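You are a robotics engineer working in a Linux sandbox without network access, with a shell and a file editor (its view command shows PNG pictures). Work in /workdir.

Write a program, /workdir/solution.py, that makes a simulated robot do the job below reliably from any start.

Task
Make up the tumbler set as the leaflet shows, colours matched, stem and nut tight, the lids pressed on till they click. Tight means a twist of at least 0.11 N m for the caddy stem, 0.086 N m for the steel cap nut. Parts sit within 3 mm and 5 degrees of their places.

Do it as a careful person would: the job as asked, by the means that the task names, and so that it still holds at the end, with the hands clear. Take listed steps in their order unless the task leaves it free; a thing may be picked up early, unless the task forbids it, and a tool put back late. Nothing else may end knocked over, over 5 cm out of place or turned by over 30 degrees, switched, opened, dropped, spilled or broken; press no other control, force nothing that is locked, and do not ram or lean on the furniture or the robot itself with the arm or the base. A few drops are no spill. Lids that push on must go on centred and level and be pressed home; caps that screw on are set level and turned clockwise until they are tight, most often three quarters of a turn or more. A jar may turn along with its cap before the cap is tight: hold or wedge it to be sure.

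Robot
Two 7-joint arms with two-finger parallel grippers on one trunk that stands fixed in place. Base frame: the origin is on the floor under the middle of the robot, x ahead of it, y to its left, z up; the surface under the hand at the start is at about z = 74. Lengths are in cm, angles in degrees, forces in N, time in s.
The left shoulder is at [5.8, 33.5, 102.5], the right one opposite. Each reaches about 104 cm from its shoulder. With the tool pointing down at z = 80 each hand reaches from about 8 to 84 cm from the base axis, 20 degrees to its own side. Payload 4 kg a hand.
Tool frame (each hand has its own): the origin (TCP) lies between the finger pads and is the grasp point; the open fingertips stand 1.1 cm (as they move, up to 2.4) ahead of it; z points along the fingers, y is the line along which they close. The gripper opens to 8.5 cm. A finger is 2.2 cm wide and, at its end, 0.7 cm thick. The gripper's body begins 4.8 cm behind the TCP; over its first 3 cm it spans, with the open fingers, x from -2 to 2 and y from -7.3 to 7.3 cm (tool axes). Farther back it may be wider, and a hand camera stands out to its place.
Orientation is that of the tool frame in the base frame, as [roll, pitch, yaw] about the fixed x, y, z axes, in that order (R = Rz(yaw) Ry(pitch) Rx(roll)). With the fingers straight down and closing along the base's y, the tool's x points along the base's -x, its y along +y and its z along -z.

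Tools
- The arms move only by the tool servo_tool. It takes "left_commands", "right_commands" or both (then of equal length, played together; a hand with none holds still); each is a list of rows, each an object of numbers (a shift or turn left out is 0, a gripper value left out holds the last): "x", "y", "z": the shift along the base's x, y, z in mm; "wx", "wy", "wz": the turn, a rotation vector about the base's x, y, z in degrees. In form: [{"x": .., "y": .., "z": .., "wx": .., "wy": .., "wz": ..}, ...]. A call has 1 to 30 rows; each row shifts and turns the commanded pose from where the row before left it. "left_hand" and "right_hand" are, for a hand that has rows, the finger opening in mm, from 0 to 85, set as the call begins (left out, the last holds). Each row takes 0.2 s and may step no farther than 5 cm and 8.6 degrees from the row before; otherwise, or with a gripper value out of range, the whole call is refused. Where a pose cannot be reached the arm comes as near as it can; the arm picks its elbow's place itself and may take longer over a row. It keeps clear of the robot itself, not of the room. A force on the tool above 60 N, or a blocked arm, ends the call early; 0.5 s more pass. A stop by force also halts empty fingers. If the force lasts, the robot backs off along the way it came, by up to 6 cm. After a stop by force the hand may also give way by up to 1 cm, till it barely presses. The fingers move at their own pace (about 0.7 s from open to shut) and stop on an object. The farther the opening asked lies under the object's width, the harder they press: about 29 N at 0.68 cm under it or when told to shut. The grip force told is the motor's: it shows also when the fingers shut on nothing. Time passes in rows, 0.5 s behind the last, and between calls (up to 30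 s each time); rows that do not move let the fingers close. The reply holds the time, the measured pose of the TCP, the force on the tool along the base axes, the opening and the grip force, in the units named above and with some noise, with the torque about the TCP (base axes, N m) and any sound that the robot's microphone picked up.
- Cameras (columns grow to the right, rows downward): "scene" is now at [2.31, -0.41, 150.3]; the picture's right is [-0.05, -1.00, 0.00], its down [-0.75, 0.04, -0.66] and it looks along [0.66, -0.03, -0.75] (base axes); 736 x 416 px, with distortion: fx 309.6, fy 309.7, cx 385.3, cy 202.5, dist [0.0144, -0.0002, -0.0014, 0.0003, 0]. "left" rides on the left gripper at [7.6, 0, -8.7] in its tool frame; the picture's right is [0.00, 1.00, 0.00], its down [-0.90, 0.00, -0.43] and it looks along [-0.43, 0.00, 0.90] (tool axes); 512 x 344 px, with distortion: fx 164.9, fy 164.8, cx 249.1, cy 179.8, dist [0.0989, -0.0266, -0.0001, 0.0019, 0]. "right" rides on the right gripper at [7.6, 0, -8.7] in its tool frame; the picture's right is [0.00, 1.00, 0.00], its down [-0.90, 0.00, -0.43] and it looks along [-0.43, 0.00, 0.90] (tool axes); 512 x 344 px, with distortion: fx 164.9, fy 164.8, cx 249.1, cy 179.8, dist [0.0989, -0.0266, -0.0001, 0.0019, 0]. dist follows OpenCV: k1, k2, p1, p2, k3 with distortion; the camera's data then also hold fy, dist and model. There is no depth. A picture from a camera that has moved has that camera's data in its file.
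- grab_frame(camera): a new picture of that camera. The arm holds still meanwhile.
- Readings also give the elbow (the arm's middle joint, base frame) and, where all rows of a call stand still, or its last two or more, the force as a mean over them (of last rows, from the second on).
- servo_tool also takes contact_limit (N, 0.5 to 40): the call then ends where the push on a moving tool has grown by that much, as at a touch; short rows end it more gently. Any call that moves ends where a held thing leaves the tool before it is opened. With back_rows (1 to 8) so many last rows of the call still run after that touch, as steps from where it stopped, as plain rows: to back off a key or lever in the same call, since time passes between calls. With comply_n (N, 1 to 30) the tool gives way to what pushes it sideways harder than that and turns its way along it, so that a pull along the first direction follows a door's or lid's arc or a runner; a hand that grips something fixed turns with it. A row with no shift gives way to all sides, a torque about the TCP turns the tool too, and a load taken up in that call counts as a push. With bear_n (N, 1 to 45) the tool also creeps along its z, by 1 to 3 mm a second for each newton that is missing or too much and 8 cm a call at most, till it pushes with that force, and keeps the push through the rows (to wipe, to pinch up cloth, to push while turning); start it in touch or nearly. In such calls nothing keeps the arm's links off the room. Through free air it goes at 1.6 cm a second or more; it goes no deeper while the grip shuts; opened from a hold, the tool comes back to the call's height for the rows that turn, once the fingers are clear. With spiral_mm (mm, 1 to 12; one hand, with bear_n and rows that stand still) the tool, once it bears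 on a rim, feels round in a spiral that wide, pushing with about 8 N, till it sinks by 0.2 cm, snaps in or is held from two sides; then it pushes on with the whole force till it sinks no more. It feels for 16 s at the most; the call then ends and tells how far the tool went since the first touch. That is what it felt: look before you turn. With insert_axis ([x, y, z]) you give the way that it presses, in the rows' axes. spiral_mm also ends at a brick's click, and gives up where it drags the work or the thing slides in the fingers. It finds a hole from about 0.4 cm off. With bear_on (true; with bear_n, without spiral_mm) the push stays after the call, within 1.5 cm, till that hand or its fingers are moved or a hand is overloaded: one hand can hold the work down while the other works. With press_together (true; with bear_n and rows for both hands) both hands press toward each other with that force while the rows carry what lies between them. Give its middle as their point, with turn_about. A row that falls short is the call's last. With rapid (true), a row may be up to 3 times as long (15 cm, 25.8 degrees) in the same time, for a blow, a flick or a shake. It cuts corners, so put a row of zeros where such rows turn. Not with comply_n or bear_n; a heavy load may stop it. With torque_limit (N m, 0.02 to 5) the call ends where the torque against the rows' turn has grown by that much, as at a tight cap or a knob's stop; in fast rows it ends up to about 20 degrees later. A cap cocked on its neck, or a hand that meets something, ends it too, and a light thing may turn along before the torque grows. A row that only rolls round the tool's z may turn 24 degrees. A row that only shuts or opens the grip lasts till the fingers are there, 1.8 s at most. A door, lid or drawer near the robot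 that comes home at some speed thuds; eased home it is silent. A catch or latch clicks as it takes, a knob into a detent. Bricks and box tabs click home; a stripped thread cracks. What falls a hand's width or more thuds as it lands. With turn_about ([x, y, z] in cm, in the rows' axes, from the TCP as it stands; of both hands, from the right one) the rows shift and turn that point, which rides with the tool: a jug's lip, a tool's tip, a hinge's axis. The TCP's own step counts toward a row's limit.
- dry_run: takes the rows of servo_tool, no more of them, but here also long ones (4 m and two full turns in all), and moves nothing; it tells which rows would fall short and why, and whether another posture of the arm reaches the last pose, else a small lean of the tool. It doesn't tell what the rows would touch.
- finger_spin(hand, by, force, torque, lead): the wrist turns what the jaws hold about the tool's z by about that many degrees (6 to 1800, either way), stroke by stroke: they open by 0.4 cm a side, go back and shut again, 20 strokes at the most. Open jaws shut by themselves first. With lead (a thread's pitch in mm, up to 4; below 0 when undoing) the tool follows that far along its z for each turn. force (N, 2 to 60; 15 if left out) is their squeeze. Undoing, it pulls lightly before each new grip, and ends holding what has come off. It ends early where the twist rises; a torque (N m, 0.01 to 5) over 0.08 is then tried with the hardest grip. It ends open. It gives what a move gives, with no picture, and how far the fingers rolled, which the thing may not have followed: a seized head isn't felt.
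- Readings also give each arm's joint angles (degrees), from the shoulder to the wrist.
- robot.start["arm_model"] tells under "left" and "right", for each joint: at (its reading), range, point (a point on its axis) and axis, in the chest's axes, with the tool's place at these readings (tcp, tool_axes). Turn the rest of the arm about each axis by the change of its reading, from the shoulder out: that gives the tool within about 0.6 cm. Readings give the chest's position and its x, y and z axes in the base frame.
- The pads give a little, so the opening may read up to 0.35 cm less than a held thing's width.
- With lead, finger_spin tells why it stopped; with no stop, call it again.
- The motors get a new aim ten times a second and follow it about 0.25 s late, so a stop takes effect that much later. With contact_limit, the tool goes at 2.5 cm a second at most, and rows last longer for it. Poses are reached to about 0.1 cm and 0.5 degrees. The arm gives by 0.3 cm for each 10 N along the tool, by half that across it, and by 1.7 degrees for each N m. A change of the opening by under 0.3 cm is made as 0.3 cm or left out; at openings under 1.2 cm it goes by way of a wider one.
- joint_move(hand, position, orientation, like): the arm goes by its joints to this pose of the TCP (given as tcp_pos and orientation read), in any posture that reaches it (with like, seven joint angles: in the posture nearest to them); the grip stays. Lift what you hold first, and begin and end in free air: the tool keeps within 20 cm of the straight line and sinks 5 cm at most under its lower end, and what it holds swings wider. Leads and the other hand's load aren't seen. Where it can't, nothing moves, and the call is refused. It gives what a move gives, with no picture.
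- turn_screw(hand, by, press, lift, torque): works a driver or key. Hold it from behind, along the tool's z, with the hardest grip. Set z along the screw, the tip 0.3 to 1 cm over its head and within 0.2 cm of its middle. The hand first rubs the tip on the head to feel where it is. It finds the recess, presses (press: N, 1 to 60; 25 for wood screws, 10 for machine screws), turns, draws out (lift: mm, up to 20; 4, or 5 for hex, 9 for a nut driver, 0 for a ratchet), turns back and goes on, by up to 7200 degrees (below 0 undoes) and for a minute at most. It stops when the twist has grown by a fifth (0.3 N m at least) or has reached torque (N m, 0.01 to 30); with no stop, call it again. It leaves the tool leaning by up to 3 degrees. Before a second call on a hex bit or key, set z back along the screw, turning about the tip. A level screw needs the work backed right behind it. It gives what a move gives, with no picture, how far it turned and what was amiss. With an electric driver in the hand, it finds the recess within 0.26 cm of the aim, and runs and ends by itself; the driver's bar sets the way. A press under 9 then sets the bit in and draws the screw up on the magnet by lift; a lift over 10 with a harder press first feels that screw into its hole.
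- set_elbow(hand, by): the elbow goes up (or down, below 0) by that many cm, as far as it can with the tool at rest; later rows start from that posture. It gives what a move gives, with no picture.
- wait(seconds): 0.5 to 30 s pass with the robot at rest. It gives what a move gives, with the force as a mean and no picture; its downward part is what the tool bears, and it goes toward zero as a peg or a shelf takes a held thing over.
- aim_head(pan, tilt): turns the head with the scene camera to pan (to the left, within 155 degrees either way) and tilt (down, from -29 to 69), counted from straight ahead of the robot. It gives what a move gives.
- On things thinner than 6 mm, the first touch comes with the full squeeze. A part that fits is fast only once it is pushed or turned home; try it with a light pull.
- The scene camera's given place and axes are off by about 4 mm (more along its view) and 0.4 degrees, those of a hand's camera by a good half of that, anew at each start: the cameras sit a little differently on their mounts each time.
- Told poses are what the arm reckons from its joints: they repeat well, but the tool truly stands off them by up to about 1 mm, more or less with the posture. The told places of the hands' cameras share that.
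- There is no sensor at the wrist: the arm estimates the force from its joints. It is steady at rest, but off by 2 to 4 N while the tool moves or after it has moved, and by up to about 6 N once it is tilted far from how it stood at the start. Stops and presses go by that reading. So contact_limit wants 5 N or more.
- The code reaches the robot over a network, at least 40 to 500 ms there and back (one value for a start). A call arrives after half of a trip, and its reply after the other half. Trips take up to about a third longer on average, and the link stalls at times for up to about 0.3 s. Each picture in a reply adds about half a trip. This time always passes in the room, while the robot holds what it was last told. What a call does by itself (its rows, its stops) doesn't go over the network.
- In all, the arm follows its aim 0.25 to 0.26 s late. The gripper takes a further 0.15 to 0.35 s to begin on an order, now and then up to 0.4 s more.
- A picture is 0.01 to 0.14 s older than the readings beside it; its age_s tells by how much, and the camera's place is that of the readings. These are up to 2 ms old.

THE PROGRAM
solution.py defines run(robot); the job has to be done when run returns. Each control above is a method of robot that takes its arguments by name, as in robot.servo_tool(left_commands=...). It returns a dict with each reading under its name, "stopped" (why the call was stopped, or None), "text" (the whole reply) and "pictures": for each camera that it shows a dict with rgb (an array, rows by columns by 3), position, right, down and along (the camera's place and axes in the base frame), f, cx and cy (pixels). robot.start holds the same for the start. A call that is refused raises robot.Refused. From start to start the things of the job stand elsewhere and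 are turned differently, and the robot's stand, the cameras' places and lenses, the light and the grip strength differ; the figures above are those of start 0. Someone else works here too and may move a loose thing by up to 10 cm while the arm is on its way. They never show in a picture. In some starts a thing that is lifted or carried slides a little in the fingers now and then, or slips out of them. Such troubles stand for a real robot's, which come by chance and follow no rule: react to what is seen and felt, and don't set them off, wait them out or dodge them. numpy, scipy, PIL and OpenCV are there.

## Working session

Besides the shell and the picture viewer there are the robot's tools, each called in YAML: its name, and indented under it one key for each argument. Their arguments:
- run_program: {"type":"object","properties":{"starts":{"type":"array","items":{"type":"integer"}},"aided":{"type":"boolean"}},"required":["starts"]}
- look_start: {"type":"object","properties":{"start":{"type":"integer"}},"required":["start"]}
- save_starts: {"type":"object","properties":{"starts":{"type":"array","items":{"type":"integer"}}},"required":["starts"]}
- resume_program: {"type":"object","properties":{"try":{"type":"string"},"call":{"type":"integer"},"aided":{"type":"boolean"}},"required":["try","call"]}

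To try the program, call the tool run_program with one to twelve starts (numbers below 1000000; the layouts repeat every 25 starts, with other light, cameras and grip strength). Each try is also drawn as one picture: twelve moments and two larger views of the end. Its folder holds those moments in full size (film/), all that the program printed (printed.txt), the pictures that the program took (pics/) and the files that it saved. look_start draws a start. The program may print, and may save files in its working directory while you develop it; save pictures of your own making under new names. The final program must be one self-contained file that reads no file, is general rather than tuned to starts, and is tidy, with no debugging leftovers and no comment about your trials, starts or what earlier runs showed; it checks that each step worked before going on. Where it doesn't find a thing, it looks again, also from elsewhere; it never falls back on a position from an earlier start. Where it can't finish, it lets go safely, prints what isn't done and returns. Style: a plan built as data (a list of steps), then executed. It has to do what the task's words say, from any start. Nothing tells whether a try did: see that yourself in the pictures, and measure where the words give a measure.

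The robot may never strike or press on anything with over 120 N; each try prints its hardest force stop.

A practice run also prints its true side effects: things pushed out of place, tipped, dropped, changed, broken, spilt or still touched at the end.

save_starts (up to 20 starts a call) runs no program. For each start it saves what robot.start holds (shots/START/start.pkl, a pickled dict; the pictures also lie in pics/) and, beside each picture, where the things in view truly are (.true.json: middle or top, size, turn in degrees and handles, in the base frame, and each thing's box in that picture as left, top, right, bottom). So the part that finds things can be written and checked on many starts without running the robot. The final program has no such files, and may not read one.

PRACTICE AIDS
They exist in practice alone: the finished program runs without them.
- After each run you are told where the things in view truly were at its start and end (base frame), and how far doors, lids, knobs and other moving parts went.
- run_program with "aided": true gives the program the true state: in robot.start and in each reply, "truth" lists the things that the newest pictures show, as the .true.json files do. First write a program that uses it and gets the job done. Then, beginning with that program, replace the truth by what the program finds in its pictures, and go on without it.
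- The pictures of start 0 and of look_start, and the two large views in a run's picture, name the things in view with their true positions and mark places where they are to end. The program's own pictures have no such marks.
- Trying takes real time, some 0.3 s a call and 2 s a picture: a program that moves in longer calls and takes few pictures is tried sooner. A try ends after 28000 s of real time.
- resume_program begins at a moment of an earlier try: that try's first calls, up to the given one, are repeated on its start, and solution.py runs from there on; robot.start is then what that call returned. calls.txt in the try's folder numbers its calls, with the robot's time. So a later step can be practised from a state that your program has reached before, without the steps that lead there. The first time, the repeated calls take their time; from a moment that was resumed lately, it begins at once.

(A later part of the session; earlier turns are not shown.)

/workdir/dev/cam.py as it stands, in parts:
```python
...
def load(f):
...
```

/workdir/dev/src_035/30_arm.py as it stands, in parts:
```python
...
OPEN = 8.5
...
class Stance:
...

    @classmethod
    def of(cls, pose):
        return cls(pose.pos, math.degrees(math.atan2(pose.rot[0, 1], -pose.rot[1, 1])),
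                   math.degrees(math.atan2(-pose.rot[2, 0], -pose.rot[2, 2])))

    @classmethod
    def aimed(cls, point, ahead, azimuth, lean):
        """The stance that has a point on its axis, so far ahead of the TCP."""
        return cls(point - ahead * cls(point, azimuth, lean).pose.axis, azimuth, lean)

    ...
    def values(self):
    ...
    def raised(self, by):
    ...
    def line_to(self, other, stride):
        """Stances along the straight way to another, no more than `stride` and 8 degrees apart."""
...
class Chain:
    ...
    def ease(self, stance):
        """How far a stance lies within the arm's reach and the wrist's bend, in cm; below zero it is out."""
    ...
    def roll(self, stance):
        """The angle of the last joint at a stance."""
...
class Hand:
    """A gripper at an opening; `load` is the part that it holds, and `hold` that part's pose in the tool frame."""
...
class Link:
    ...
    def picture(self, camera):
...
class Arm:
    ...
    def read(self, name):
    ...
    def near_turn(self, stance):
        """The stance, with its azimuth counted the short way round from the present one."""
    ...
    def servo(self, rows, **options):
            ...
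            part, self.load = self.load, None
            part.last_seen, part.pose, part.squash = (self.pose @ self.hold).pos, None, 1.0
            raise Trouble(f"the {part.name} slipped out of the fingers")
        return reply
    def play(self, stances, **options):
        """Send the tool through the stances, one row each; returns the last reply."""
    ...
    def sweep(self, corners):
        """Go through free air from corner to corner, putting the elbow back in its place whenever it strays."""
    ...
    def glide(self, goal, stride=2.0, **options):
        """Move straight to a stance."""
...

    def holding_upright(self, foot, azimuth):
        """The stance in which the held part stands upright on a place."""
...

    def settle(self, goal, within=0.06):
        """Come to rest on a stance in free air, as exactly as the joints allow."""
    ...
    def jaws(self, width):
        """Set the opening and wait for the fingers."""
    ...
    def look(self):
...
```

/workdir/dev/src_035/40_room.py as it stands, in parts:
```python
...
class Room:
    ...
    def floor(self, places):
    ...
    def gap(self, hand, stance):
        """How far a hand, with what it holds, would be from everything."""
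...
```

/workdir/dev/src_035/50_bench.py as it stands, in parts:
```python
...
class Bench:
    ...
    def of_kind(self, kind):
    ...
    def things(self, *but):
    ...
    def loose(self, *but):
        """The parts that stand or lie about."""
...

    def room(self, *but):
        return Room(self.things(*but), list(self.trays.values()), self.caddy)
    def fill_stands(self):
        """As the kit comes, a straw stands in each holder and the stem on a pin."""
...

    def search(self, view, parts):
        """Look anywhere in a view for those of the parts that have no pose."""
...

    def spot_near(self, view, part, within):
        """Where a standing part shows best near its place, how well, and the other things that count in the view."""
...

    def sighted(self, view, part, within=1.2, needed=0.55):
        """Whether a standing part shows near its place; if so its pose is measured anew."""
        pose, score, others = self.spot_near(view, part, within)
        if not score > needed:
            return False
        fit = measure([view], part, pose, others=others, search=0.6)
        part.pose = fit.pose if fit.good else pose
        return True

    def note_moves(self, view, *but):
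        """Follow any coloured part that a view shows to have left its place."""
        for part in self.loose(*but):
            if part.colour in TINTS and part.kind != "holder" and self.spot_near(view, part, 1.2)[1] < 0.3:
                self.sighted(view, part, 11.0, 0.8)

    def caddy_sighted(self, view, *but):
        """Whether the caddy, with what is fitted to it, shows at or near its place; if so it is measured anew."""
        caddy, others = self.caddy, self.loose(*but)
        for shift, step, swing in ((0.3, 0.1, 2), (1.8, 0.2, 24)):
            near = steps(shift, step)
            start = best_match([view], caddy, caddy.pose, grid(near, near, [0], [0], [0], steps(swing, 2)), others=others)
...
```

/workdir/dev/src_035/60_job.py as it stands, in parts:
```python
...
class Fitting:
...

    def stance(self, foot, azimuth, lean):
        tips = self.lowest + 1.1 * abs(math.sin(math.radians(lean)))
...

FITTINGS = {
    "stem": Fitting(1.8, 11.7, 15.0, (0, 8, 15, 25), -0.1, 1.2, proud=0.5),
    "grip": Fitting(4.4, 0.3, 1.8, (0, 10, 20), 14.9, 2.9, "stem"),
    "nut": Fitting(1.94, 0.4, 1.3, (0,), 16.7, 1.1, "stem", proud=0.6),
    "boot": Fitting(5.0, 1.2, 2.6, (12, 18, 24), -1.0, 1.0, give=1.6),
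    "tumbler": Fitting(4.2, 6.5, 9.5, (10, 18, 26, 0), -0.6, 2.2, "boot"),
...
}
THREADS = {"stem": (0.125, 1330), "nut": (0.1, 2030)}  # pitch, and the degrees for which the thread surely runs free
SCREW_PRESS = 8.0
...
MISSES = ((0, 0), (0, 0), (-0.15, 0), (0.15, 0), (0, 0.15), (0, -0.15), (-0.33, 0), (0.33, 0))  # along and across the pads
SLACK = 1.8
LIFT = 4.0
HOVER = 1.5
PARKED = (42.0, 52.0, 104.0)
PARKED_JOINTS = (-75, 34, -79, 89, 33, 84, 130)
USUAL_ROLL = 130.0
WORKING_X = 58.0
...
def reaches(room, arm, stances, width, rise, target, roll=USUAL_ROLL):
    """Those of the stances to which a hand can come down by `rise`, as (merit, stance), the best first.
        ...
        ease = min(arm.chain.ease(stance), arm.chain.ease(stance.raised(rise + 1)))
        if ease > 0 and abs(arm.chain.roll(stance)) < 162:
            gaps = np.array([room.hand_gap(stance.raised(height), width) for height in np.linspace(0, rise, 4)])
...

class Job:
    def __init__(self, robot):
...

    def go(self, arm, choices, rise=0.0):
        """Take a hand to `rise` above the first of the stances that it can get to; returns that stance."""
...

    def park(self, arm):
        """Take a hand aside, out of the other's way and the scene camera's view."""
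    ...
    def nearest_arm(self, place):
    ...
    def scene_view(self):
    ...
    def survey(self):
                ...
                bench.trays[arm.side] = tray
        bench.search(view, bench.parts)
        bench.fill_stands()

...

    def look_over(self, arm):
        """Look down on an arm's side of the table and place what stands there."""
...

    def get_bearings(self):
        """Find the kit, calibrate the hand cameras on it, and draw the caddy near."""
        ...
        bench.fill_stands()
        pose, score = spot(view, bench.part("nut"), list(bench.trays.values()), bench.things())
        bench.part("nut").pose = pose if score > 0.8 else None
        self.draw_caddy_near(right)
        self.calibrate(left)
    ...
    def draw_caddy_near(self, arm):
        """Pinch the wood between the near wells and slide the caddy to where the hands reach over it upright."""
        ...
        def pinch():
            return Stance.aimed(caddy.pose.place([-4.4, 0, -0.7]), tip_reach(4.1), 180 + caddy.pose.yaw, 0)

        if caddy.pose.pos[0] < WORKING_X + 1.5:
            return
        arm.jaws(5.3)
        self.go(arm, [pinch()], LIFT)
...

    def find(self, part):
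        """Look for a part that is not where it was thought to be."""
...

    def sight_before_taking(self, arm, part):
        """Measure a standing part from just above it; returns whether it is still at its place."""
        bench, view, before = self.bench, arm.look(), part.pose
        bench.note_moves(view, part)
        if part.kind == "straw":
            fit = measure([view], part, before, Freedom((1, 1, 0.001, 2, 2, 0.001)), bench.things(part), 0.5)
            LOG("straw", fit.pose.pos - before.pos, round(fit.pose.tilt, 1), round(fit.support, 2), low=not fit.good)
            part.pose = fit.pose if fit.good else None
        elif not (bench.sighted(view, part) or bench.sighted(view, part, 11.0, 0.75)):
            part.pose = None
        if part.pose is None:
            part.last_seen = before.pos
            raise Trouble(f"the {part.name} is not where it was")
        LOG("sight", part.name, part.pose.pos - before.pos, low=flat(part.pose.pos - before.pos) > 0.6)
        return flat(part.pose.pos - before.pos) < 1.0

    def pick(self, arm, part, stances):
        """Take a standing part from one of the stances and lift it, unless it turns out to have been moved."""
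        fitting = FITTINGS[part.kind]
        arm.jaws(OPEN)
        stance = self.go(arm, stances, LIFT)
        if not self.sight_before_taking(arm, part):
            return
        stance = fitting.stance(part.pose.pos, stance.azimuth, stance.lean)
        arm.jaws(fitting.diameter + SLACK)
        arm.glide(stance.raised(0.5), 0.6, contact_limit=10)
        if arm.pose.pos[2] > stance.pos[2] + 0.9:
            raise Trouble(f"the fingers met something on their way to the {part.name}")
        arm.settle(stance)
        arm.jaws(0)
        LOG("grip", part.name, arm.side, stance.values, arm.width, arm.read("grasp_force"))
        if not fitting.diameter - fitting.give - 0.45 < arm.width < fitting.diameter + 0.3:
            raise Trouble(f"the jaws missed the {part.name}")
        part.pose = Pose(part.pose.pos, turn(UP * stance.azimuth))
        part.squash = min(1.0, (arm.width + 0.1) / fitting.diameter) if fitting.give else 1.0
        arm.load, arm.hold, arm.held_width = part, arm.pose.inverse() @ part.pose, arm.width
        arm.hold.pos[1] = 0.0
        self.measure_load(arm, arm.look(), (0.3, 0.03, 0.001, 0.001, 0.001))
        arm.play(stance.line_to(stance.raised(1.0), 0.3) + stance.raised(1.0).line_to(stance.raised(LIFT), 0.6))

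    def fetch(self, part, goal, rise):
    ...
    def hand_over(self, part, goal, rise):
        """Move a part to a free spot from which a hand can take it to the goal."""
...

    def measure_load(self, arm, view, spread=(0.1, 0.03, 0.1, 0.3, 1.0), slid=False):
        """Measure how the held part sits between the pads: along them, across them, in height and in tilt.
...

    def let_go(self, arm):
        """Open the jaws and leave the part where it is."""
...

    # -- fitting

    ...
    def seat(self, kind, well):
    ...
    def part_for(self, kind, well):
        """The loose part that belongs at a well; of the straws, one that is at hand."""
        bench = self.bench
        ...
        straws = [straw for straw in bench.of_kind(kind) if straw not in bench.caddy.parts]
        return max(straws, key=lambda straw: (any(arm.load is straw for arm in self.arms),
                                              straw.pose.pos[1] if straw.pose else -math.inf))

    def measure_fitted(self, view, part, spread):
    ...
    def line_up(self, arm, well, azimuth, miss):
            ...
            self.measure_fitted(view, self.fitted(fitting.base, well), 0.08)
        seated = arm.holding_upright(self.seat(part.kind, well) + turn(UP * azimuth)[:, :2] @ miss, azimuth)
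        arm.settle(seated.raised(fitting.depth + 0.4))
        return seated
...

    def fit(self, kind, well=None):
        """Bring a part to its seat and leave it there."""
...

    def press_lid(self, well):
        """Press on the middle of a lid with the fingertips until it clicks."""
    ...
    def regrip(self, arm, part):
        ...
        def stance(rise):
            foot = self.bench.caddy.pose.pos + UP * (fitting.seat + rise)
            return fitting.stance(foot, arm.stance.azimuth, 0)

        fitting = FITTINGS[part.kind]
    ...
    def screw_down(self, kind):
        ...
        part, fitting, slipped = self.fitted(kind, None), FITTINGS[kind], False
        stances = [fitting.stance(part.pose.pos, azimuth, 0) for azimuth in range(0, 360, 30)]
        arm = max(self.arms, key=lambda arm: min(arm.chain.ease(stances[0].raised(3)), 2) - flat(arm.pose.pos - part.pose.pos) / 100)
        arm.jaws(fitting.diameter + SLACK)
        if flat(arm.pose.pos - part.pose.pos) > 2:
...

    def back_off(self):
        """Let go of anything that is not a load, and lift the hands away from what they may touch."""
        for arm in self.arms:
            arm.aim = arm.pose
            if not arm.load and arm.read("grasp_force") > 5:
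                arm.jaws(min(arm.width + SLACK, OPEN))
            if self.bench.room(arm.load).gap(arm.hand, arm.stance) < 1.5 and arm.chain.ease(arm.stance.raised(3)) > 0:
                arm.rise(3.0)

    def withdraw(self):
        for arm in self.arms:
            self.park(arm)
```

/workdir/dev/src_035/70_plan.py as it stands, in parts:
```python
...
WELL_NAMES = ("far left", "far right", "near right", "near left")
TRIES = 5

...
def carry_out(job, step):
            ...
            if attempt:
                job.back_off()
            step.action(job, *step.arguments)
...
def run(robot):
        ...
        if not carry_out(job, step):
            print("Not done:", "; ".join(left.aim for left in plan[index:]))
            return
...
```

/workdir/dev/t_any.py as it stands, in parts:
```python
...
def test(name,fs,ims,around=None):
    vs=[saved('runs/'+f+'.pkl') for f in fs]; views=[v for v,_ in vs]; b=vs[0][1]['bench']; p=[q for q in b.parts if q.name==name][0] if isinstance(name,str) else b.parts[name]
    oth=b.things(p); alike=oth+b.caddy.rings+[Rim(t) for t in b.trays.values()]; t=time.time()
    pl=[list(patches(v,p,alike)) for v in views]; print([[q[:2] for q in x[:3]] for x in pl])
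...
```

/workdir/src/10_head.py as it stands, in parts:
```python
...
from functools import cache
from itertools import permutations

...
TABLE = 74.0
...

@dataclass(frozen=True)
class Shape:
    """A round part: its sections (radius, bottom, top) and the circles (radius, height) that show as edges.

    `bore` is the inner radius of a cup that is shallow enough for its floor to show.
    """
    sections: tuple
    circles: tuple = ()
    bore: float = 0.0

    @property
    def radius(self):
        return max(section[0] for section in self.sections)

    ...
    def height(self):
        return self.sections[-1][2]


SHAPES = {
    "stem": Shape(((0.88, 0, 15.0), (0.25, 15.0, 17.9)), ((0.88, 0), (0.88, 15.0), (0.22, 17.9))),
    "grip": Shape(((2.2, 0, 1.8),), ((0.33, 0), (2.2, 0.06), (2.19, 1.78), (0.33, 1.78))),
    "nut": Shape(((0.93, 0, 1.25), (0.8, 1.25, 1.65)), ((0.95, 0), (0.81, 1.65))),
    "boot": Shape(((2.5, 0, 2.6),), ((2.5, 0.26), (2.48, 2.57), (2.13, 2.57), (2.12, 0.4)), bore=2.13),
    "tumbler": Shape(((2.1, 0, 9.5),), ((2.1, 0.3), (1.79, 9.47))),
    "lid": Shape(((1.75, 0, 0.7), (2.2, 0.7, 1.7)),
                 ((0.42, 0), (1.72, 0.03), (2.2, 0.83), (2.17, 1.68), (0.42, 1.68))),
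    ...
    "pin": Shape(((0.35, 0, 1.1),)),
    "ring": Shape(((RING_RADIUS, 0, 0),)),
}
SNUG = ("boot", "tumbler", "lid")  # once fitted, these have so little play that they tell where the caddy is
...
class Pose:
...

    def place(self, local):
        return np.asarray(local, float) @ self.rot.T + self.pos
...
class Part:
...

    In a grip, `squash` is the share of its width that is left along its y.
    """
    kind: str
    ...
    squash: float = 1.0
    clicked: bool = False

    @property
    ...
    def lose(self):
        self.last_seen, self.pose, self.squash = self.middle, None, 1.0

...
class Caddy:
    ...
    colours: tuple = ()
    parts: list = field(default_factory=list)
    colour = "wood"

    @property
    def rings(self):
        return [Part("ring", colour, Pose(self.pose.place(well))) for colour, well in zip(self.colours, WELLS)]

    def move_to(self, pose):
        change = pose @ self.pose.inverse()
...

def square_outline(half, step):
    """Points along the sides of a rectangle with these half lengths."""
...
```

```bash
cd /workdir; export OMP_NUM_THREADS=1
python - <<'EOF'
def sub(f, a, b):
    s=open(f).read(); assert s.count(a)==1, (f, a, s.count(a)); open(f,'w').write(s.replace(a,b))
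def between(f, a, b, new):
    s=open(f).read(); i=s.index(a); j=s.index(b,i) if b else len(s); open(f,'w').write(s[:i]+new+s[j:])
H='src/10_head.py'
sub(H,'from itertools import permutations','from itertools import islice, permutations')
sub(H,'''        return self.sections[-1][2]

''','''        return self.sections[-1][2]

    def resting(self, place, azimuth, tilt):
        """The pose in which the shape touches down on a place while it is tilted toward an azimuth."""
        rot = turn(UP * azimuth) @ turn([0, tilt, 0])
        axis = rot[:, 2]
        lowest = min(z * axis[2] - radius * flat(axis) for radius, *ends in self.sections for z in ends)
        return Pose(place - lowest * UP - axis * [1, 1, 0] * self.height / 2, rot)

''')
sub(H,'''    def place(self, local):''','''    def tilt_toward(self, azimuth):
        return math.degrees(math.atan2(self.axis @ turn(UP * azimuth)[:, 0], self.axis[2]))

    def place(self, local):''')
sub(H,'''    In a grip, `squash` is the share of its width that is left along its y.
''','''    In a grip, `squash` is the share of its width that is left along its y. It is taken to stand upright unless it has
    been `studied` from several sides.
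''')
sub(H,'''    clicked: bool = False
''','''    studied: bool = False
    clicked: bool = False
''')
sub(H,'''        self.last_seen, self.pose, self.squash = self.middle, None, 1.0''','''        self.last_seen, self.pose, self.squash, self.studied = self.middle, None, 1.0, False''')
sub(H,'''    parts: list = field(default_factory=list)
    colour = "wood"

    @property
    def rings(self):
        return [Part("ring", colour, Pose(self.pose.place(well))) for colour, well in zip(self.colours, WELLS)]
''','''    parts: list = field(default_factory=list)
    missed: bool = False
    colour = "wood"

    @property
    def rings(self):
        return [Band(colour, self.pose.place(well + 2.85 * ring(24)), 0.0) for colour, well in zip(self.colours, WELLS)]
''')
between(H,'@dataclass\nclass Rim','def square_outline','''@dataclass
class Band:
    """A narrow strip of one colour along some points, with a depth under them: a tray's rim or a well's ring."""
    colour: str
    points: np.ndarray
    depth: float

    def hulls(self, margin):
        sides = [-0.3 - margin, 0.3 + margin]
        return self.points[:, None] + grid(sides, sides, [-self.depth, 0])


''')
sub(H,'''    "ring": Shape(((RING_RADIUS, 0, 0),)),\n''','')

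A='src/30_arm.py'
sub(A,'''@dataclass
class Stance:''','''def lean_of(hold):
    """How far the hand leans from the axis of a part that has this pose in the tool frame."""
    return math.degrees(math.atan2(-hold.axis[0], -hold.axis[2]))


@dataclass
class Stance:''')
sub(A,'''    @property
    def pose(self):
        azimuth, lean''','''    @classmethod
    def holding(cls, hold, pose, azimuth, height=0.0):
        """The stance that gives a held part a pose as nearly as level jaws can, and exactly at a height on its axis."""
        stance = cls(pose.place(UP * height), azimuth, wrap(lean_of(hold) + pose.tilt_toward(azimuth)))
        return stance.shifted(-stance.pose.rot @ hold.place(UP * height))

    @property
    def pose(self):
        azimuth, lean''')
between(A,'    def holding_upright','    def settle','')
sub(A,'''            part.last_seen, part.pose, part.squash = (self.pose @ self.hold).pos, None, 1.0
''','''            part.pose = self.pose @ self.hold
            part.lose()
''')

B='src/50_bench.py'
sub(B,'''    def room(self, *but):''','''    def lost(self):
        return [part for part in self.parts if part.pose is None and part.last_seen is not None]

    def coloured(self):
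        """Everything that accounts for some colour in a picture."""
        rims = [Band("wood", tray.place(square_outline(TRAY_HALF, 0.8)), TRAY_RIM - TABLE) for tray in self.trays.values()]
        return self.things() + self.caddy.rings + rims

    def room(self, *but):''')
between(B,'    def search','    def spot_near','''    def search(self, view):
        """Look anywhere in a view for the coloured parts that have not been seen yet."""
        unseen = [part for part in self.parts if part.pose is None and part.last_seen is None and part.colour in TINTS]
        spot_all(view, unseen, list(self.trays.values()), self.things())

    def spot_nut(self, view):
        pose, score = spot(view, self.part("nut"), list(self.trays.values()), self.things())
        self.part("nut").pose = pose if score > 0.8 else None

''')
between(B,'    def sighted','    def caddy_sighted','''    def sighted(self, view, part, within=1.2, needed=0.55):
        """How well the outline of a standing part fits near its place, where it is then put; 0 if it does not show."""
        pose, score, others = self.spot_near(view, part, within)
        if not score > needed:
            return 0.0
        fit = measure([view], part, pose, others=others, search=0.6)
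        part.pose = fit.pose if fit.good else pose
        return max(fit.support, 0.01)

    def note_moves(self, view, *but):
        """Follow any coloured part that a view shows to have left its place; one near by that has gone is lost."""
        for part in self.loose(*but):
            if part.colour in TINTS and part.kind != "holder" and not part.studied:
                score = self.spot_near(view, part, 1.2)[1]
                if score < 0.3 and not self.sighted(view, part, 11.0, 0.8):
                    LOG("gone?", part.name, round(score, 2), round(flat(part.pose.pos - view.eye)), low=True)
                    if part.colour in COLOURS and flat(part.pose.pos - view.eye) < 20:
                        part.lose()

''')
between(B,'    def caddy_sighted',None,'''    def caddy_sighted(self, view):
        """Whether the caddy, with what is fitted to it, shows at or near its place; if so it is measured anew."""
        caddy, others = self.caddy, self.loose()
        for shift, step, swing in ((0.3, 0.1, 2), (1.8, 0.2, 24)):
            near = steps(shift, step)
            changes = grid(near, near, [0], [0], [0], steps(swing, 2))
            fit = measure([view], caddy, best_match([view], caddy, caddy.pose, changes, others=others)[0], LYING_FLAT, others)
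            LOG("caddy", len(caddy.parts), fit.pose.pos - caddy.pose.pos, round(fit.pose.yaw, 1), round(fit.support, 2), fit.points, low=fit.support < 0.7)
            caddy.missed = not (fit.support > (0.6 if len(caddy.parts) > 3 else 0.75) and fit.points > 40)
            if not caddy.missed:
                caddy.move_to(fit.pose)
                break
        return not caddy.missed
''')

J='src/60_job.py'
between(J,'    def stance(self, foot, azimuth, lean)','FITTINGS = {','''    def hold_at(self, height, bite, lean):
        """The part's pose in the tool frame when the fingertips go `bite` past a height on its axis."""
        return Stance.aimed(UP * height, tip_reach(self.diameter) - bite, 0, lean).pose.inverse()

    def hold(self, lean):
        """The usual hold at a lean."""
        tips = self.lowest + 1.1 * abs(math.sin(math.radians(lean)))
        bite = min(1.5, (self.top - tips) / 2 / math.cos(math.radians(lean)))
        return self.hold_at(tips + bite * math.cos(math.radians(lean)), bite, lean)

    def odd_holds(self, part):
        """Holds from all sides that have enough of the part between the pads, each with its worth."""
        _, bottom, top = max(part.shape.sections)
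        core, skin = UP * np.arange(bottom + 0.05, top, 0.1)[:, None], replace(part, pose=Pose(np.zeros(3))).skin()
        heights, tip = {max((bottom + top) / 2, top - down) for down in (2, 4)}, tip_reach(self.diameter)
        widest = 180 if part.pose.tilt > 110 else 110
        for height, bite, lean in grid(sorted(heights), [1.3, 0.9, 0.5, 0.1, -0.35], steps(widest, 10)):
            hold = self.hold_at(height, bite, lean)
            along, _, ahead = hold.place(core).T
            pinched = 0.1 * np.sum((abs(along) < 1.0) & (ahead < tip - 0.15) & (ahead > tip - 3))
            if pinched > 0.45 and hold.place(skin)[:, 2].min() > -4.3:
                yield min(pinched, 1.6) + 0.6 * bite - abs(lean) / 60 - height / 30, hold


''')
sub(J,'''THREADS = {''','''SLENDER = {"stem": "pin", "straw": "holder"}  # the parts that do not stand by themselves, and what they come in
THREADS = {''')
sub(J,'''        if ease > 0 and abs(arm.chain.roll(stance)) < 162:''','''        if ease > 0 and abs(arm.chain.roll(stance)) < 162 and abs(stance.lean) < 85:''')
sub(J,'''class Job:''','''def landing_tilt(part, hold):
    """How far from upright a held part is set down, to spare the hand a steep lean.

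    It is little enough for the part to drop onto its foot; but a part that is held by its foot is laid on its side.
    """
    lean, (foot, _, _) = lean_of(hold), part.shape.sections[0]
    safe = 0.0 if part.kind in SLENDER else 0.45 * math.degrees(math.atan2(foot, part.shape.height / 2))
    tilt = np.clip(abs(lean) - 32, 0, safe) if abs(lean) < 115 else np.clip(abs(lean) - 40, 75, 100)
    return -math.copysign(tilt, lean)


class Job:''')
between(J,'    def go(self','    def park','''    def way(self, arm, choices, rise):
        """The corners of a free way to `rise` above the first of the stances that a hand can get to, or None."""
        room, goals = self.bench.room(arm.load), [stance.raised(rise) for stance in choices]
        goals = [goal for goal in goals if arm.chain.ease(goal) > 0 and abs(arm.chain.roll(goal)) < 166]
        return next(filter(None, (room.route(arm.hand, Stance.of(arm.aim), goal) for goal in goals[:4])), None)

    def go(self, arm, choices, rise=0.0):
        """Take a hand to `rise` above the first of the stances that it can get to; returns that stance."""
        for other in self.arms:
            if other is not arm:
                self.park(other)
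        corners = self.way(arm, choices, rise)
        LOG("route", arm.side, corners and [c.values.round().astype(int).tolist() for c in corners])
        if corners is None:
            raise Trouble(f"the {arm.side} hand finds no free way")
        arm.sweep(corners)
        arm.settle(corners[-1], within=0.3)
        return arm.near_turn(corners[-1].raised(-rise))

''')
sub(J,'''        bench.search(view, bench.parts)
        bench.fill_stands()''','''        bench.search(view)
        bench.fill_stands()''')
between(J,'    def look_over','    def get_bearings','''    def look_down(self, arm, y):
        """A view of the table from high above a place along it."""
        self.go(arm, [Stance(np.array([x, y, 100.0]), 180 + 15 * arm.chain.outward, 12) for x in (63, 58, 53)])
        return arm.look()

    def look_over(self, arm):
        """Look down on an arm's side of the table and place what stands there."""
        bench = self.bench
        tray = bench.trays.get(arm.side)
        middle = tray.pos[1] if tray else bench.caddy.pose.pos[1] + 28 * arm.chain.outward
        view = self.look_down(arm, middle)
        tray = find_tray(view, bench.caddy, arm.chain.outward)
        if tray:
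            bench.trays[arm.side] = tray
        for part in bench.loose():
            if part.kind not in ("straw", "pin") and not part.studied and abs(part.pose.pos[1] - middle) < 30:
                bench.sighted(view, part, 1.8)
        bench.note_moves(view)
        bench.search(view)
        return view

''')
sub(J,'''        pose, score = spot(view, bench.part("nut"), list(bench.trays.values()), bench.things())
        bench.part("nut").pose = pose if score > 0.8 else None
''','''        bench.spot_nut(view)
''')
sub(J,'''            return Stance.aimed(caddy.pose.place([-4.4, 0, -0.7]), tip_reach(4.1), 180 + caddy.pose.yaw, 0)

        if caddy.pose.pos[0] < WORKING_X + 1.5:
            return
''','''            return Stance.aimed(caddy.pose.place([-4.4, 0, -0.7]), tip_reach(4.1), 180 + caddy.pose.yaw, lean)

        if caddy.pose.pos[0] < WORKING_X + 1.5:
            return
        lean = 20 if caddy.parts else 0
''')
between(J,'    def find(self','    def sight_before_taking','''    # -- finding what has gone from its place

    def lookouts(self, part):
        """Views of the table: from above where a part was last seen, over each side, and from the head."""
        if part.last_seen is not None:
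            yield self.look_down(self.nearest_arm(part.last_seen), part.last_seen[1])
        for arm in self.arms:
            yield self.look_over(arm)
        yield self.scene_view()

    def study(self, part, place):
        """Look at a place from three sides and measure the part there, however it lies; returns whether it is there."""
        bench, room, height = self.bench, self.bench.room(), max(part.shape.height + 3, 8)

        def stances(arm, side):
            found = reaches(room, arm, [Stance.aimed(place, (height + more) / math.cos(math.radians(lean)), side + swing, lean)
                                        for more, swing, lean in grid([0, 5, 10], steps(30, 15), steps(30, 15))], OPEN, 0, place)
            found.sort(key=lambda entry: entry[1].pos[2] / 15 + abs(entry[1].lean - 10) / 80 - entry[0])
            return [stance for _, stance in found]

        arm, sides = max(((arm, list(filter(None, (stances(arm, side) for side in (180, 180 + 120 * arm.chain.outward, 180 - 120 * arm.chain.outward)))))
                          for arm in self.arms if not arm.load),
                         key=lambda entry: len(entry[1]) - flat(entry[0].pose.pos - place) / 200)
        if len(sides) < 2:
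            return False
        views = []
        for choices in sides:
            self.go(arm, choices)
            if not views:
                arm.jaws(OPEN)
            views.append(arm.look())
        poses = poses_by_colour(views, part, bench.coloured(), place) + [Pose(place)]
        fit = measure_anyhow(views, part, poses, bench.things())
        LOG("study", part.name, place, fit.pose.place(UP * part.shape.height / 2), fit.pose.axis, round(fit.support, 2), fit.points, low=True)
        if fit.good:
            part.pose, part.studied = fit.pose, True
            if part.kind == "grip" and fit.pose.tilt > 90:
                part.pose = fit.pose @ Pose(UP * part.shape.height, turn([180, 0, 0]))
        return fit.good

    def find(self, part, seat=None):
        """Look for a part that has no pose: on its seat if it was last seen over that, then wherever its colour shows."""
        bench, tried = self.bench, []
        if seat is not None and part.last_seen is not None and flat(part.last_seen - seat) < 2 and self.study(part, seat):
            return
        for view in self.lookouts(part):
            bench.note_moves(view)
            if part.kind == "nut":
                bench.spot_nut(view)
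            for place in islice(patches(view, part, bench.coloured()), 2):
                if part.pose is None and all(flat(place - other) > 3 for other in tried):
                    tried.append(place)
                    self.study(part, place)
            if part.pose:
                return

    def find_caddy_again(self):
        bench = self.bench
        arm = next((arm for arm in self.arms if arm.load), self.nearest_arm(bench.caddy.pose.pos))
        view = self.look_down(arm, bench.caddy.pose.pos[1])
        if not bench.caddy_sighted(view):
            before, found = bench.caddy.pose, find_caddy(view)
            bench.caddy.move_to(found.pose if found else before)
            if not bench.caddy_sighted(view):
                bench.caddy.move_to(before)
                raise Trouble("the caddy is not to be found")

    # -- picking up and putting down

    def reachable(self, arm, part, stances, pose, rise, roll):
        """Those of the stances from which a hand can take or leave a part at a pose, as (merit, stance), the best first."""
        fitting = FITTINGS[part.kind]
        stacked = [other for other in self.bench.parts if other.pose and flat(other.pose.pos - pose.pos) < 1.0]
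        return reaches(self.bench.room(part, *stacked), arm, stances, fitting.diameter + SLACK, rise,
                       pose.place(UP * min(fitting.top, rise)), roll)

    def takings(self, arm, part, hold, pose, roll=USUAL_ROLL):
        """The reachable stances that get a hold on a part, with the jaws across its axis."""
        bearing = math.degrees(math.atan2(pose.axis[1], pose.axis[0]))
        stances = [Stance.holding(hold, pose, bearing + swing, -hold.pos @ hold.axis) for swing in range(0, 360, 10)
                   if abs(math.sin(math.radians(swing))) * flat(pose.axis) < 0.14]
        return stances and self.reachable(arm, part, stances, pose, LIFT, roll)

    def leavings(self, arm, part, hold, place, rise, tilt=0.0, roll=USUAL_ROLL):
        """The reachable stances in which a held part touches down on a place."""
        stances = [Stance.holding(hold, part.shape.resting(place, azimuth, tilt), azimuth) for azimuth in range(0, 360, 10)]
        return self.reachable(arm, part, stances, Pose(place), rise, roll)

    def landings(self, arm, part, hold):
        """The free spots on which a hand can set a part down, each with its stances there."""
        tilt = landing_tilt(part, hold)
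        for spot in self.free_spots(part, part.shape.height / 2 if abs(tilt) > 45 else 0)[:30]:
            leaving = self.leavings(arm, part, hold, spot, LIFT if part.kind in SLENDER else HOVER, tilt)
            if len(leaving) > 1:
                yield spot, [stance for _, stance in leaving]

    def free_spots(self, part, reach):
        """Level places with room for a part, or for a thing of some reach, those handiest for both arms first."""
        bench, room, reach = self.bench, self.bench.room(part), max(reach, part.shape.radius)
        if part.kind in SLENDER:
            return [stand.pose.pos for stand in bench.of_kind(SLENDER[part.kind]) if stand.pose and
                    all(flat(other.pose.pos - stand.pose.pos) > 1 for other in bench.loose(part, stand))]
        spots = grid(np.arange(52.0, 76, 2), bench.caddy.pose.pos[1] + np.arange(-36.0, 37, 2), [0])
        spots[:, 2] = room.floor(spots)
        level = np.all([room.floor(spots + (reach + 1.5) * spoke) == spots[:, 2] for spoke in ring(12)], axis=0)
        tall = room.points[room.points[:, 2] > TRAY_RIM + 0.1]
        return sorted((spot for spot in spots[level & (spots[:, 2] < CADDY_TOP)]
                       if flat(tall - spot).min() > reach + 2.5 and flat(room.points - spot).min() > reach + 1.5),
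                      key=lambda spot: max(flat(spot - arm.chain.shoulder) for arm in self.arms))

    def can_carry(self, arm, part, hold, take, leave):
        hand = Hand(arm.chain, FITTINGS[part.kind].diameter, part, hold)
        return self.bench.room(part).route(hand, take.raised(LIFT), leave) is not None

    def choose_grasp(self, part, pose, goal, rise):
        """The arm, the usual hold and its stances that take a part from a pose to `rise` above a place; or None."""
        fitting, choices = FITTINGS[part.kind], []
        for arm in self.arms:
            for rank, hold in enumerate(map(fitting.hold, fitting.leans)):
                leaving = self.leavings(arm, part, hold, goal, rise)
                taking = leaving and self.takings(arm, part, hold, pose, arm.chain.roll(leaving[0][1]))
                if len(taking) > 1 and len(leaving) > 1:
                    choices.append((0.12 * rank - taking[1][0] - leaving[1][0], arm, hold, taking, leaving[0][1]))
        for _, arm, hold, taking, leave in sorted(choices, key=lambda choice: choice[0])[:4]:
            if self.can_carry(arm, part, hold, taking[0][1], leave.raised(rise)):
                return arm, hold, [stance for _, stance in taking]
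        return None

    def choose_detour(self, part, goal, rise):
        """The arm, any hold and its stances that take a part to a free spot, or a slender one to the goal; or None."""
        fitting = FITTINGS[part.kind]
        for holds in ([(-lean / 80, fitting.hold(lean)) for lean in (0, 10, 20, 30)], fitting.odd_holds(part)):
            choices = [(worth + taking[0][0] - abs(taking[0][1].lean) / 90, arm, hold, taking) for worth, hold in holds
                       for arm in self.arms if (taking := self.takings(arm, part, hold, part.pose))]
            for _, arm, hold, taking in sorted(choices, key=lambda choice: -choice[0])[:40]:
                if part.kind in SLENDER:
                    ends = [stance.raised(rise) for _, stance in self.leavings(arm, part, hold, goal, rise)[:2]]
                else:
                    ends = (leaving[0].raised(HOVER) for _, leaving in islice(self.landings(arm, part, hold), 2))
                if any(self.can_carry(arm, part, hold, taking[0][1], end) for end in ends):
                    return arm, hold, [stance for _, stance in taking]
        return None

''')
between(J,'    def sight_before_taking','    def measure_load','''    def sight_before_taking(self, arm, part):
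        """Measure a part from just above it; returns whether it is still at its place. If it is in doubt, it is lost."""
        bench, view, before = self.bench, arm.look(), part.pose
        bench.note_moves(view, part)
        if part.studied:
            freedom = Freedom((0.2, 0.2, 0.05, 1, 1, 1), pivot=UP * part.shape.height / 2)
            fit = measure([view], part, before, freedom, bench.things(part))
            part.pose, seen = fit.pose if fit.good else before, fit.support > 0.3 or fit.points < 20
        elif part.kind == "straw":
            fit = measure([view], part, before, Freedom((1, 1, 0.001, 2, 2, 0.001)), bench.things(part), 0.5)
            part.pose, seen = fit.pose, fit.good
        else:
            support = bench.sighted(view, part) or bench.sighted(view, part, 11.0, 0.75)
            seen = support > (0 if part.kind == "nut" or flat(part.pose.pos - before.pos) > 1.0 else 0.5)
        LOG("sight", part.name, part.pose.pos - before.pos, round(part.pose.tilt, 1), round(locals().get("support") or locals().get("fit", Fit(0, 0, 0)).support, 2), low=flat(part.pose.pos - before.pos) > 0.6 or not seen)
        if not seen:
            part.lose()
        return seen and flat(part.pose.pos - before.pos) < 1.0

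    def pick(self, part, arm, hold, stances):
        """Take a part from one of the stances and lift it, unless it turns out to have been moved."""
        fitting = FITTINGS[part.kind]
        arm.jaws(OPEN)
        azimuth = self.go(arm, stances, LIFT).azimuth
        if not self.sight_before_taking(arm, part):
            return
        stance = Stance.holding(hold, part.pose, azimuth, -hold.pos @ hold.axis)
        arm.jaws(fitting.diameter + SLACK)
        arm.glide(stance.raised(0.5), 0.6, contact_limit=10)
        if arm.pose.pos[2] > stance.pos[2] + 0.9:
            part.lose()
            raise Trouble(f"the fingers met something on their way to the {part.name}")
        arm.settle(stance)
        arm.jaws(0)
        LOG("grip", part.name, arm.side, stance.values, round(lean_of(hold)), hold.pos, arm.width, arm.read("grasp_force"), low=part.studied)
        if not fitting.diameter - fitting.give - 0.45 < arm.width < fitting.diameter + 0.3:
            part.lose()
            raise Trouble(f"the jaws missed the {part.name}")
        part.squash = min(1.0, (arm.width + 0.1) / fitting.diameter) if fitting.give else 1.0
        arm.load, arm.hold, arm.held_width = part, arm.pose.inverse() @ stance.pose @ hold, arm.width
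        arm.hold.pos[1] = 0.0
        spread = (0.2, 0.03, 0.2, 0.3, 2.0) if part.studied else (0.3, 0.03, 0.001, 0.001, 0.001)
        self.measure_load(arm, arm.look(), spread)
        arm.play(stance.line_to(stance.raised(1.0), 0.3) + stance.raised(1.0).line_to(stance.raised(LIFT), 0.6))

    def fetch(self, part, goal, rise):
        """Get a part into a hand that can take it to the goal and return that arm; None if it turns out to be there."""
        fitting = FITTINGS[part.kind]
        for _ in range(10):
            arm = next((arm for arm in self.arms if arm.load is part), None)
            if arm:
                usual = part.kind in SLENDER or min(fitting.leans) - 14 < lean_of(arm.hold) < max(fitting.leans) + 8
                if usual and self.way(arm, [stance for _, stance in self.leavings(arm, part, arm.hold, goal, rise)], rise):
                    return arm
                self.put_down(arm, lambda spot: self.choose_grasp(part, Pose(spot), goal, rise))
                continue
            if part.pose is None:
                self.find(part, goal)
            if part.pose is None:
                raise Trouble(f"the {part.name} is not to be found")
            for other in self.bench.lost():
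                self.find(other)
                other.last_seen = None
            if flat(part.pose.pos - goal) < 0.4 and part.pose.pos[2] < goal[2] + fitting.proud + 0.3 and part.pose.tilt < 4:
                return None
            choice = self.choose_grasp(part, part.pose, goal, rise) or self.choose_detour(part, goal, rise)
            if choice is None:
                raise Trouble(f"neither hand can take the {part.name}")
            self.pick(part, *choice)
        raise Trouble(f"the {part.name} does not get into a hand")

''')
between(J,'    def let_go','    # -- fitting','''    def let_go(self, arm, foot):
        """Open the jaws and leave the part standing on a place."""
        part, arm.load = arm.load, None
        part.pose, part.squash, part.studied = Pose(foot), 1.0, False
        arm.jaws(FITTINGS[part.kind].diameter + SLACK)

    def put_down(self, arm, suits=lambda spot: True):
        """Set the held part down on a free spot that suits."""
        part, rise = arm.load, LIFT if arm.load.kind in SLENDER else HOVER
        for spot, stances in self.landings(arm, part, arm.hold):
            if suits(spot) and self.way(arm, stances, rise):
                break
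        else:
            raise Trouble(f"there is no place to set the {part.name} down")
        tilt, azimuth = landing_tilt(part, arm.hold), self.go(arm, stances, rise).azimuth
        self.measure_load(arm, arm.look(), slid=True)
        stance = Stance.holding(arm.hold, part.shape.resting(spot, azimuth, tilt), azimuth)
        LOG("put down", part.name, spot, round(tilt), stance.values, low=True)
        arm.settle(stance.raised(rise - 0.6), 0.2)
        arm.glide(stance.raised(-0.6), 0.1, contact_limit=5)
        self.let_go(arm, spot)
        if abs(tilt) > 45:
            part.lose()
        arm.rise(LIFT)

''')
sub(J,'''        seated = arm.holding_upright(self.seat(part.kind, well) + turn(UP * azimuth)[:, :2] @ miss, azimuth)
''','''        seated = Stance.holding(arm.hold, Pose(self.seat(part.kind, well) + turn(UP * azimuth)[:, :2] @ miss), azimuth)
''')
between(J,'    def fit(self','    def press_lid','''    def insert(self, arm, well, rise):
        """Take the held part to its seat, leave it there, and see that it is in."""
        part = arm.load
        leaving = self.leavings(arm, part, arm.hold, self.seat(part.kind, well), rise, roll=arm.read("joint angles")[6])
        azimuth = self.go(arm, [stance for _, stance in leaving], rise).azimuth
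        if not any(self.lower(arm, self.line_up(arm, well, azimuth, miss)) for miss in MISSES):
            raise Trouble(f"the {part.name} does not go in")
        self.let_go(arm, self.seat(part.kind, well) + UP * FITTINGS[part.kind].proud)
        arm.rise(3.0)
        if not self.measure_fitted(arm.look(), part, 0.15):
            part.lose()
            raise Trouble(f"the {part.name} is not in its seat")

    def fit(self, kind, well=None):
        """Bring a part to its seat."""
        part, rise = self.part_for(kind, well), FITTINGS[kind].depth + HOVER
        arm = self.fetch(part, self.seat(kind, well), rise)
        if arm:
            self.insert(arm, well, rise)
        self.bench.caddy.parts.append(part)

''')
sub(J,'''            return fitting.stance(foot, arm.stance.azimuth, 0)
''','''            return Stance.holding(fitting.hold(0), Pose(foot), arm.stance.azimuth)
''')
sub(J,'''        stances = [fitting.stance(part.pose.pos, azimuth, 0) for azimuth in range(0, 360, 30)]
        arm = max(self.arms, key=lambda arm: min(arm.chain.ease(stances[0].raised(3)), 2) - flat(arm.pose.pos - part.pose.pos) / 100)
''','''        if part.pose.pos[0] > WORKING_X + 4:
            self.draw_caddy_near(self.nearest_arm(part.pose.pos))
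        stances = [Stance.holding(fitting.hold(0), Pose(part.pose.pos), azimuth) for azimuth in range(0, 360, 30)]
        arm = max(self.arms, key=lambda arm: min(arm.chain.ease(stances[0].raised(3)), 2)
                  - flat(arm.pose.pos - part.pose.pos) / 100)
''')
between(J,'    def back_off',None,'''    def back_off(self):
        """Let go of anything that is not a load, and lift the hands clear; high if it is not known where a thing is."""
        for arm in self.arms:
            arm.aim = arm.pose
            if not arm.load and arm.read("grasp_force") > 5 and arm.width > 0.5:
                arm.jaws(min(arm.width + SLACK, OPEN))
            if self.bench.room(arm.load).gap(arm.hand, arm.stance) < 1.5 and arm.chain.ease(arm.stance.raised(3)) > 0:
                arm.rise(3.0)
            rise = CLEAR_HEIGHT - arm.pose.pos[2]
            if (self.bench.lost() or self.bench.caddy.missed) and rise > 1:
                self.go(arm, [Stance.of(arm.aim).raised(share * rise) for share in (1, 0.7, 0.4, 0)])

    def recover(self):
        """Get ready to try a step again."""
        self.back_off()
        if self.bench.caddy.missed:
            self.find_caddy_again()

    def withdraw(self):
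        """Set down whatever a hand still holds, and take both hands aside."""
        for arm in self.arms:
            if arm.load:
                self.put_down(arm)
        for arm in self.arms:
            self.park(arm)
''')
sub(J,'''PARKED = (''','''CLEAR_HEIGHT = 90.0
PARKED = (''')
P='src/70_plan.py'
sub(P,'job.back_off()','job.recover()')
sub(P,'TRIES = 5','TRIES = 6')
sub(P,'''            print("Not done:"''','''            job.bench.caddy.missed = False
            carry_out(job, plan[-1])
            print("Not done:"''')
EOF
cat dev/t_plan.py; sed -i "s/alike=oth+b.caddy.rings+\[Rim(t) for t in b.trays.values()\]/pp=p.pose; p.pose=None; alike=b.coloured(); p.pose=pp/" dev/t_any.py; bash dev/build.sh dev/tail_run.py; python dev/t_any.py | grep rough
```

```text
import sys; sys.path.insert(0,'/workdir/dev')
from fake import *
import lib
def look(arm):
    if arm.load: arm.load.pose=arm.pose@arm.hold
Arm.look=look
class J(Job):
    def check_caddy(s,arm): pass
    def sight_before_taking(s,arm,part): s.f.gripw=FITTINGS[part.kind].diameter; return True
    def measure_load(s,*a,**k): pass
    def measure_fitted(s,*a): return True
    def let_go(s,arm):
        p=arm.load; s.log+=f' {p.colour[0]}{p.kind[0]}:{arm.side[0]}{arm.stance.lean:.0f}/{arm.stance.azimuth%360:.0f}'; Job.let_go(s,arm)
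    def hand_over(s,*a): s.log+=' *'; Job.hand_over(s,*a)
Bench.caddy_sighted=lambda *a:True
st=Fake.servo_tool
def servo(s,**k):
    if k.get('contact_limit')==5:
        for h in s.C:
            if h+'_commands' in k: k[h+'_commands']=k[h+'_commands'][:-3]
    for h in s.C:
        if k.get(h+'_hand')==0: k[h+'_hand']=10*s.gripw
    r=st(s,**k); r['text']='snap'; r.update({h+'_grasp_force':0 for h in s.C}); return r
Fake.servo_tool=servo
import copy; rt=Room.route; T=[]; ALL=[]
def route(*a):
    t=time.process_time(); r=rt(*a); T.append((round(time.process_time()-t,1),r and len(r))); ALL.append(copy.deepcopy((a,r))); return r
Room.route=route
for n in map(int,[a for a in sys.argv[1:] if a!='-v']):
    VERBOSE[0]='-v' in sys.argv; T.clear()
    t0=time.time(); f=Fake(n); f.scene=pic(f'/workdir/runs/005_start{n}/x_scene.pkl'); job=J(f); job.f=f; job.log=''; job.survey(); b=job.bench
    b.part('nut').pose=spot(handview(f'/workdir/runs/005_start{n}/x_r0.pkl'),b.part('nut'),list(b.trays.values()),b.things())[0]
    try:
        for arm in job.arms[::-1]:
            inward = unit((arm.chain.shoulder - b.caddy.pose.pos) * [1, 1, 0])
            for height, swing, lean in CALIBRATION_VIEWS:
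                job.go(arm, [Stance(b.caddy.pose.pos + back * inward + UP * height, 180 + arm.chain.outward * swing, lean) for back in (2, 5, 8, 11)])
            if arm.side=='right': job.draw_caddy_near(arm)
        for step in make_plan()[1:]:
            if step.action is Job.screw_down: continue
            try: step.action(job,*step.arguments)
            except Trouble as e:
                job.log+=f' [{step.aim}: {e}]'
                if step.action is Job.fit:
                    part=job.part_for(step.arguments[0],(step.arguments+(None,))[1]); part.pose=Pose(job.seat(part.kind,(step.arguments+(None,))[1])); b.caddy.parts.append(part)
                for a in job.arms: a.load=None
    except Trouble as e: job.log+=f' [{e}]'
    print(n,job.log,f'calls {f.calls} clock {f.clock:.0f} cpu {time.time()-t0:.0f} routes {len(T)} {sum(t for t,_ in T):.0f}s', 'failed',sum(not t[1] for t in T),flush=True); dump(ALL,f'/tmp/routes{n}.pkl'); ALL.clear()
green boot rough [66.61 13.59 76.15] [ 0.04  0.43 -0.9 ] fit [66.62 13.59 76.07] [-0.01 -0.39  0.92] 22.7 0.74 522 t 1.3 1.0
green tumbler rough [56.87 30.85 79.12] [0.14 0.99 0.01] fit [56.96 30.73 77.29] [-0.14 -0.98 -0.1 ] 95.9 0.7 101 t 0.5 0.4
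```

```bash
cd /workdir; export OMP_NUM_THREADS=1; python - <<'EOF'
def sub(f, a, b):
    s=open(f).read(); assert s.count(a)==1, (f, a, s.count(a)); open(f,'w').write(s.replace(a,b))
sub('src/60_job.py','''        """The loose part that belongs at a well; of the straws, one that is at hand."""''','''        """The loose part that belongs at a well; of the straws, one that is in hand or astray, else the leftmost."""''')
sub('src/60_job.py','''any(arm.load is straw for arm in self.arms),
                                              straw.pose''','''any(arm.load is straw for arm in self.arms),
                                              straw.studied or straw in bench.lost(),
                                              straw.pose''')
T='dev/t_plan.py'
sub(T,'def let_go(s,arm):','def let_go(s,arm,foot):')
sub(T,'Job.let_go(s,arm)','Job.let_go(s,arm,foot)')
sub(T,"    def hand_over(s,*a): s.log+=' *'; Job.hand_over(s,*a)","    def put_down(s,*a): s.log+=' *'; Job.put_down(s,*a)")
EOF
cat dev/fake.py | head -60; (python dev/t_plan.py 1 4 > /tmp/p1.txt 2>&1 &  python dev/t_plan.py 9 11 > /tmp/p2.txt 2>&1; wait); cat /tmp/p1.txt /tmp/p2.txt
```

```text
"""Kinematic stand-in for planner tests (dev only)."""
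import sys; sys.path.insert(0,'/workdir/dev')
from lib import *
class Refused(Exception): pass
class Fake:
    Refused=Refused
    def __init__(s,n):
        s.start=pickle.load(open(f'/workdir/shots/{n}/start.pkl','rb')); s.clock=0; s.calls=0
        s.C={h:Chain(s.start,h) for h in ('left','right')}; s.q={h:np.array(s.start[h+'_joint angles']) for h in s.C}
        s.aim={h:s.C[h].forward(s.q[h])[0] for h in s.C}; s.w={h:8.5 for h in s.C}
    def elbow(s,h,q):
        C=s.C[h]; link=Pose(np.zeros(3))
        for p,r in list(zip(C.points,turn(C.axes*(q-C.rest)[:,None])))[:3]: link=link@Pose(p-r@p,r)
        return link.place(C.points[3])
    def reply(s):
        r=dict(stopped=None,text='',clock=s.clock); s.calls+=1
        for h in s.C:
            t=s.C[h].forward(s.q[h])[0]
            r.update({h+'_tcp_pos':t.pos,h+'_orientation':Rotation.from_matrix(t.rot).as_euler('xyz',degrees=True),h+'_joint angles':s.q[h],h+'_width':s.w[h],h+'_elbow':s.elbow(h,s.q[h]),h+'_force':np.zeros(3)})
        return r
    def ik(s,h,g):
        C=s.C[h]; q=s.q[h]
        for _ in range(3):
            t,_,J=C.forward(q); m=np.r_[(g.pos-t.pos)/100,Rotation.from_matrix(g.rot@t.rot.T).as_rotvec()]
            q=q+np.degrees(J.T@np.linalg.solve(J@J.T+1e-5*np.eye(6),m))
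        if np.any(q<C.limits[:,0]-.5) or np.any(q>C.limits[:,1]+.5): print('   FAKE: limit',h,q.round())
        s.q[h]=q
    def servo_tool(s,**k):
        for h in s.C:
            if h+'_hand' in k: s.w[h]=k[h+'_hand']/10
            for r in k.get(h+'_commands',[]):
                d=np.array([r.get(a,0) for a in 'xyz'])/10; w=np.array([r.get('w'+a,0) for a in 'xyz'])
                if np.linalg.norm(d)>5 or np.linalg.norm(w)>8.6: raise Refused(f'row too long {d} {w}')
                s.aim[h]=Pose(s.aim[h].pos+d,turn(w)@s.aim[h].rot); s.clock+=.2
                if d.any() or w.any(): s.ik(h,s.aim[h])
        s.clock+=.9; return s.reply()
    def set_elbow(s,hand,by):
        C=s.C[hand]; goal=s.elbow(hand,s.q[hand])[2]+by
        for _ in range(80):
            q=s.q[hand]; n=np.linalg.svd(C.forward(q)[2])[2][-1]*2; z=s.elbow(hand,q)[2]
            c=min((q+n,q-n),key=lambda x:abs(s.elbow(hand,x)[2]-goal))
            if abs(s.elbow(hand,c)[2]-goal)>=abs(z-goal) or np.any(c<C.limits[:,0]) or np.any(c>C.limits[:,1]): break
            s.q[hand]=c; s.ik(hand,s.aim[hand])
        s.clock+=2; return s.reply()
    def grab_frame(s,camera): return dict(pictures={camera:s.scene})
    def joint_move(s,hand,position,orientation,like):
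        s.q[hand]=np.array(like,float); s.aim[hand]=Pose(np.array(position),Rotation.from_euler('xyz',orientation,degrees=True).as_matrix()); s.ik(hand,s.aim[hand]); s.ik(hand,s.aim[hand]); return s.reply()
1  ws:r15/220 bg:r-0/190 sn:r-0/180 pb:l24/60 gb:r24/280 ob:r24/230 tb:l18/130 pt:l18/50 * gt:l0/170 gt:r18/300 ot:l18/210 tt:l18/140 pl:r-0/80 gl:r15/310 ol:r15/190 tl:r8/130 ss:l40/70 ss:r20/280 ss:r20/200 ss:r20/170 calls 393 clock 888 cpu 57 routes 107 37s failed 0
4  ws:r8/170 bg:r0/190 sn:r0/100 pb:l24/50 gb:r24/280 ob:l24/190 tb:l24/160 pt:l18/60 * gt:l0/170 gt:r18/300 ot:l18/210 tt:l18/150 pl:l22/60 gl:r8/310 ol:r15/230 tl:r8/130 ss:r-10/40 ss:r20/280 ss:r20/200 ss:r20/170 calls 381 clock 853 cpu 65 routes 104 42s failed 0
9  ws:r8/180 bg:r-0/140 * sn:r20/240 sn:r0/110 pb:l24/50 gb:r24/280 ob:l18/230 tb:l24/140 pt:l18/60 * gt:l-0/170 gt:r18/300 ot:l18/210 tt:l18/140 pl:r-0/190 gl:r22/270 ol:r15/260 tl:r8/130 ss:l40/70 ss:r20/280 ss:r20/200 ss:r20/170 calls 411 clock 933 cpu 63 routes 112 41s failed 0
11  ws:r8/170 bg:r10/190 sn:r0/210 pb:l24/50 gb:r24/280 ob:l18/220 tb:l24/160 pt:l18/60 gt:l10/270 ot:l18/210 tt:l18/150 pl:r0/80 gl:r15/300 ol:r15/260 tl:r8/130 ss:l30/70 ss:r10/280 ss:r20/190 ss:r20/170 calls 374 clock 835 cpu 85 routes 99 63s failed 0
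```

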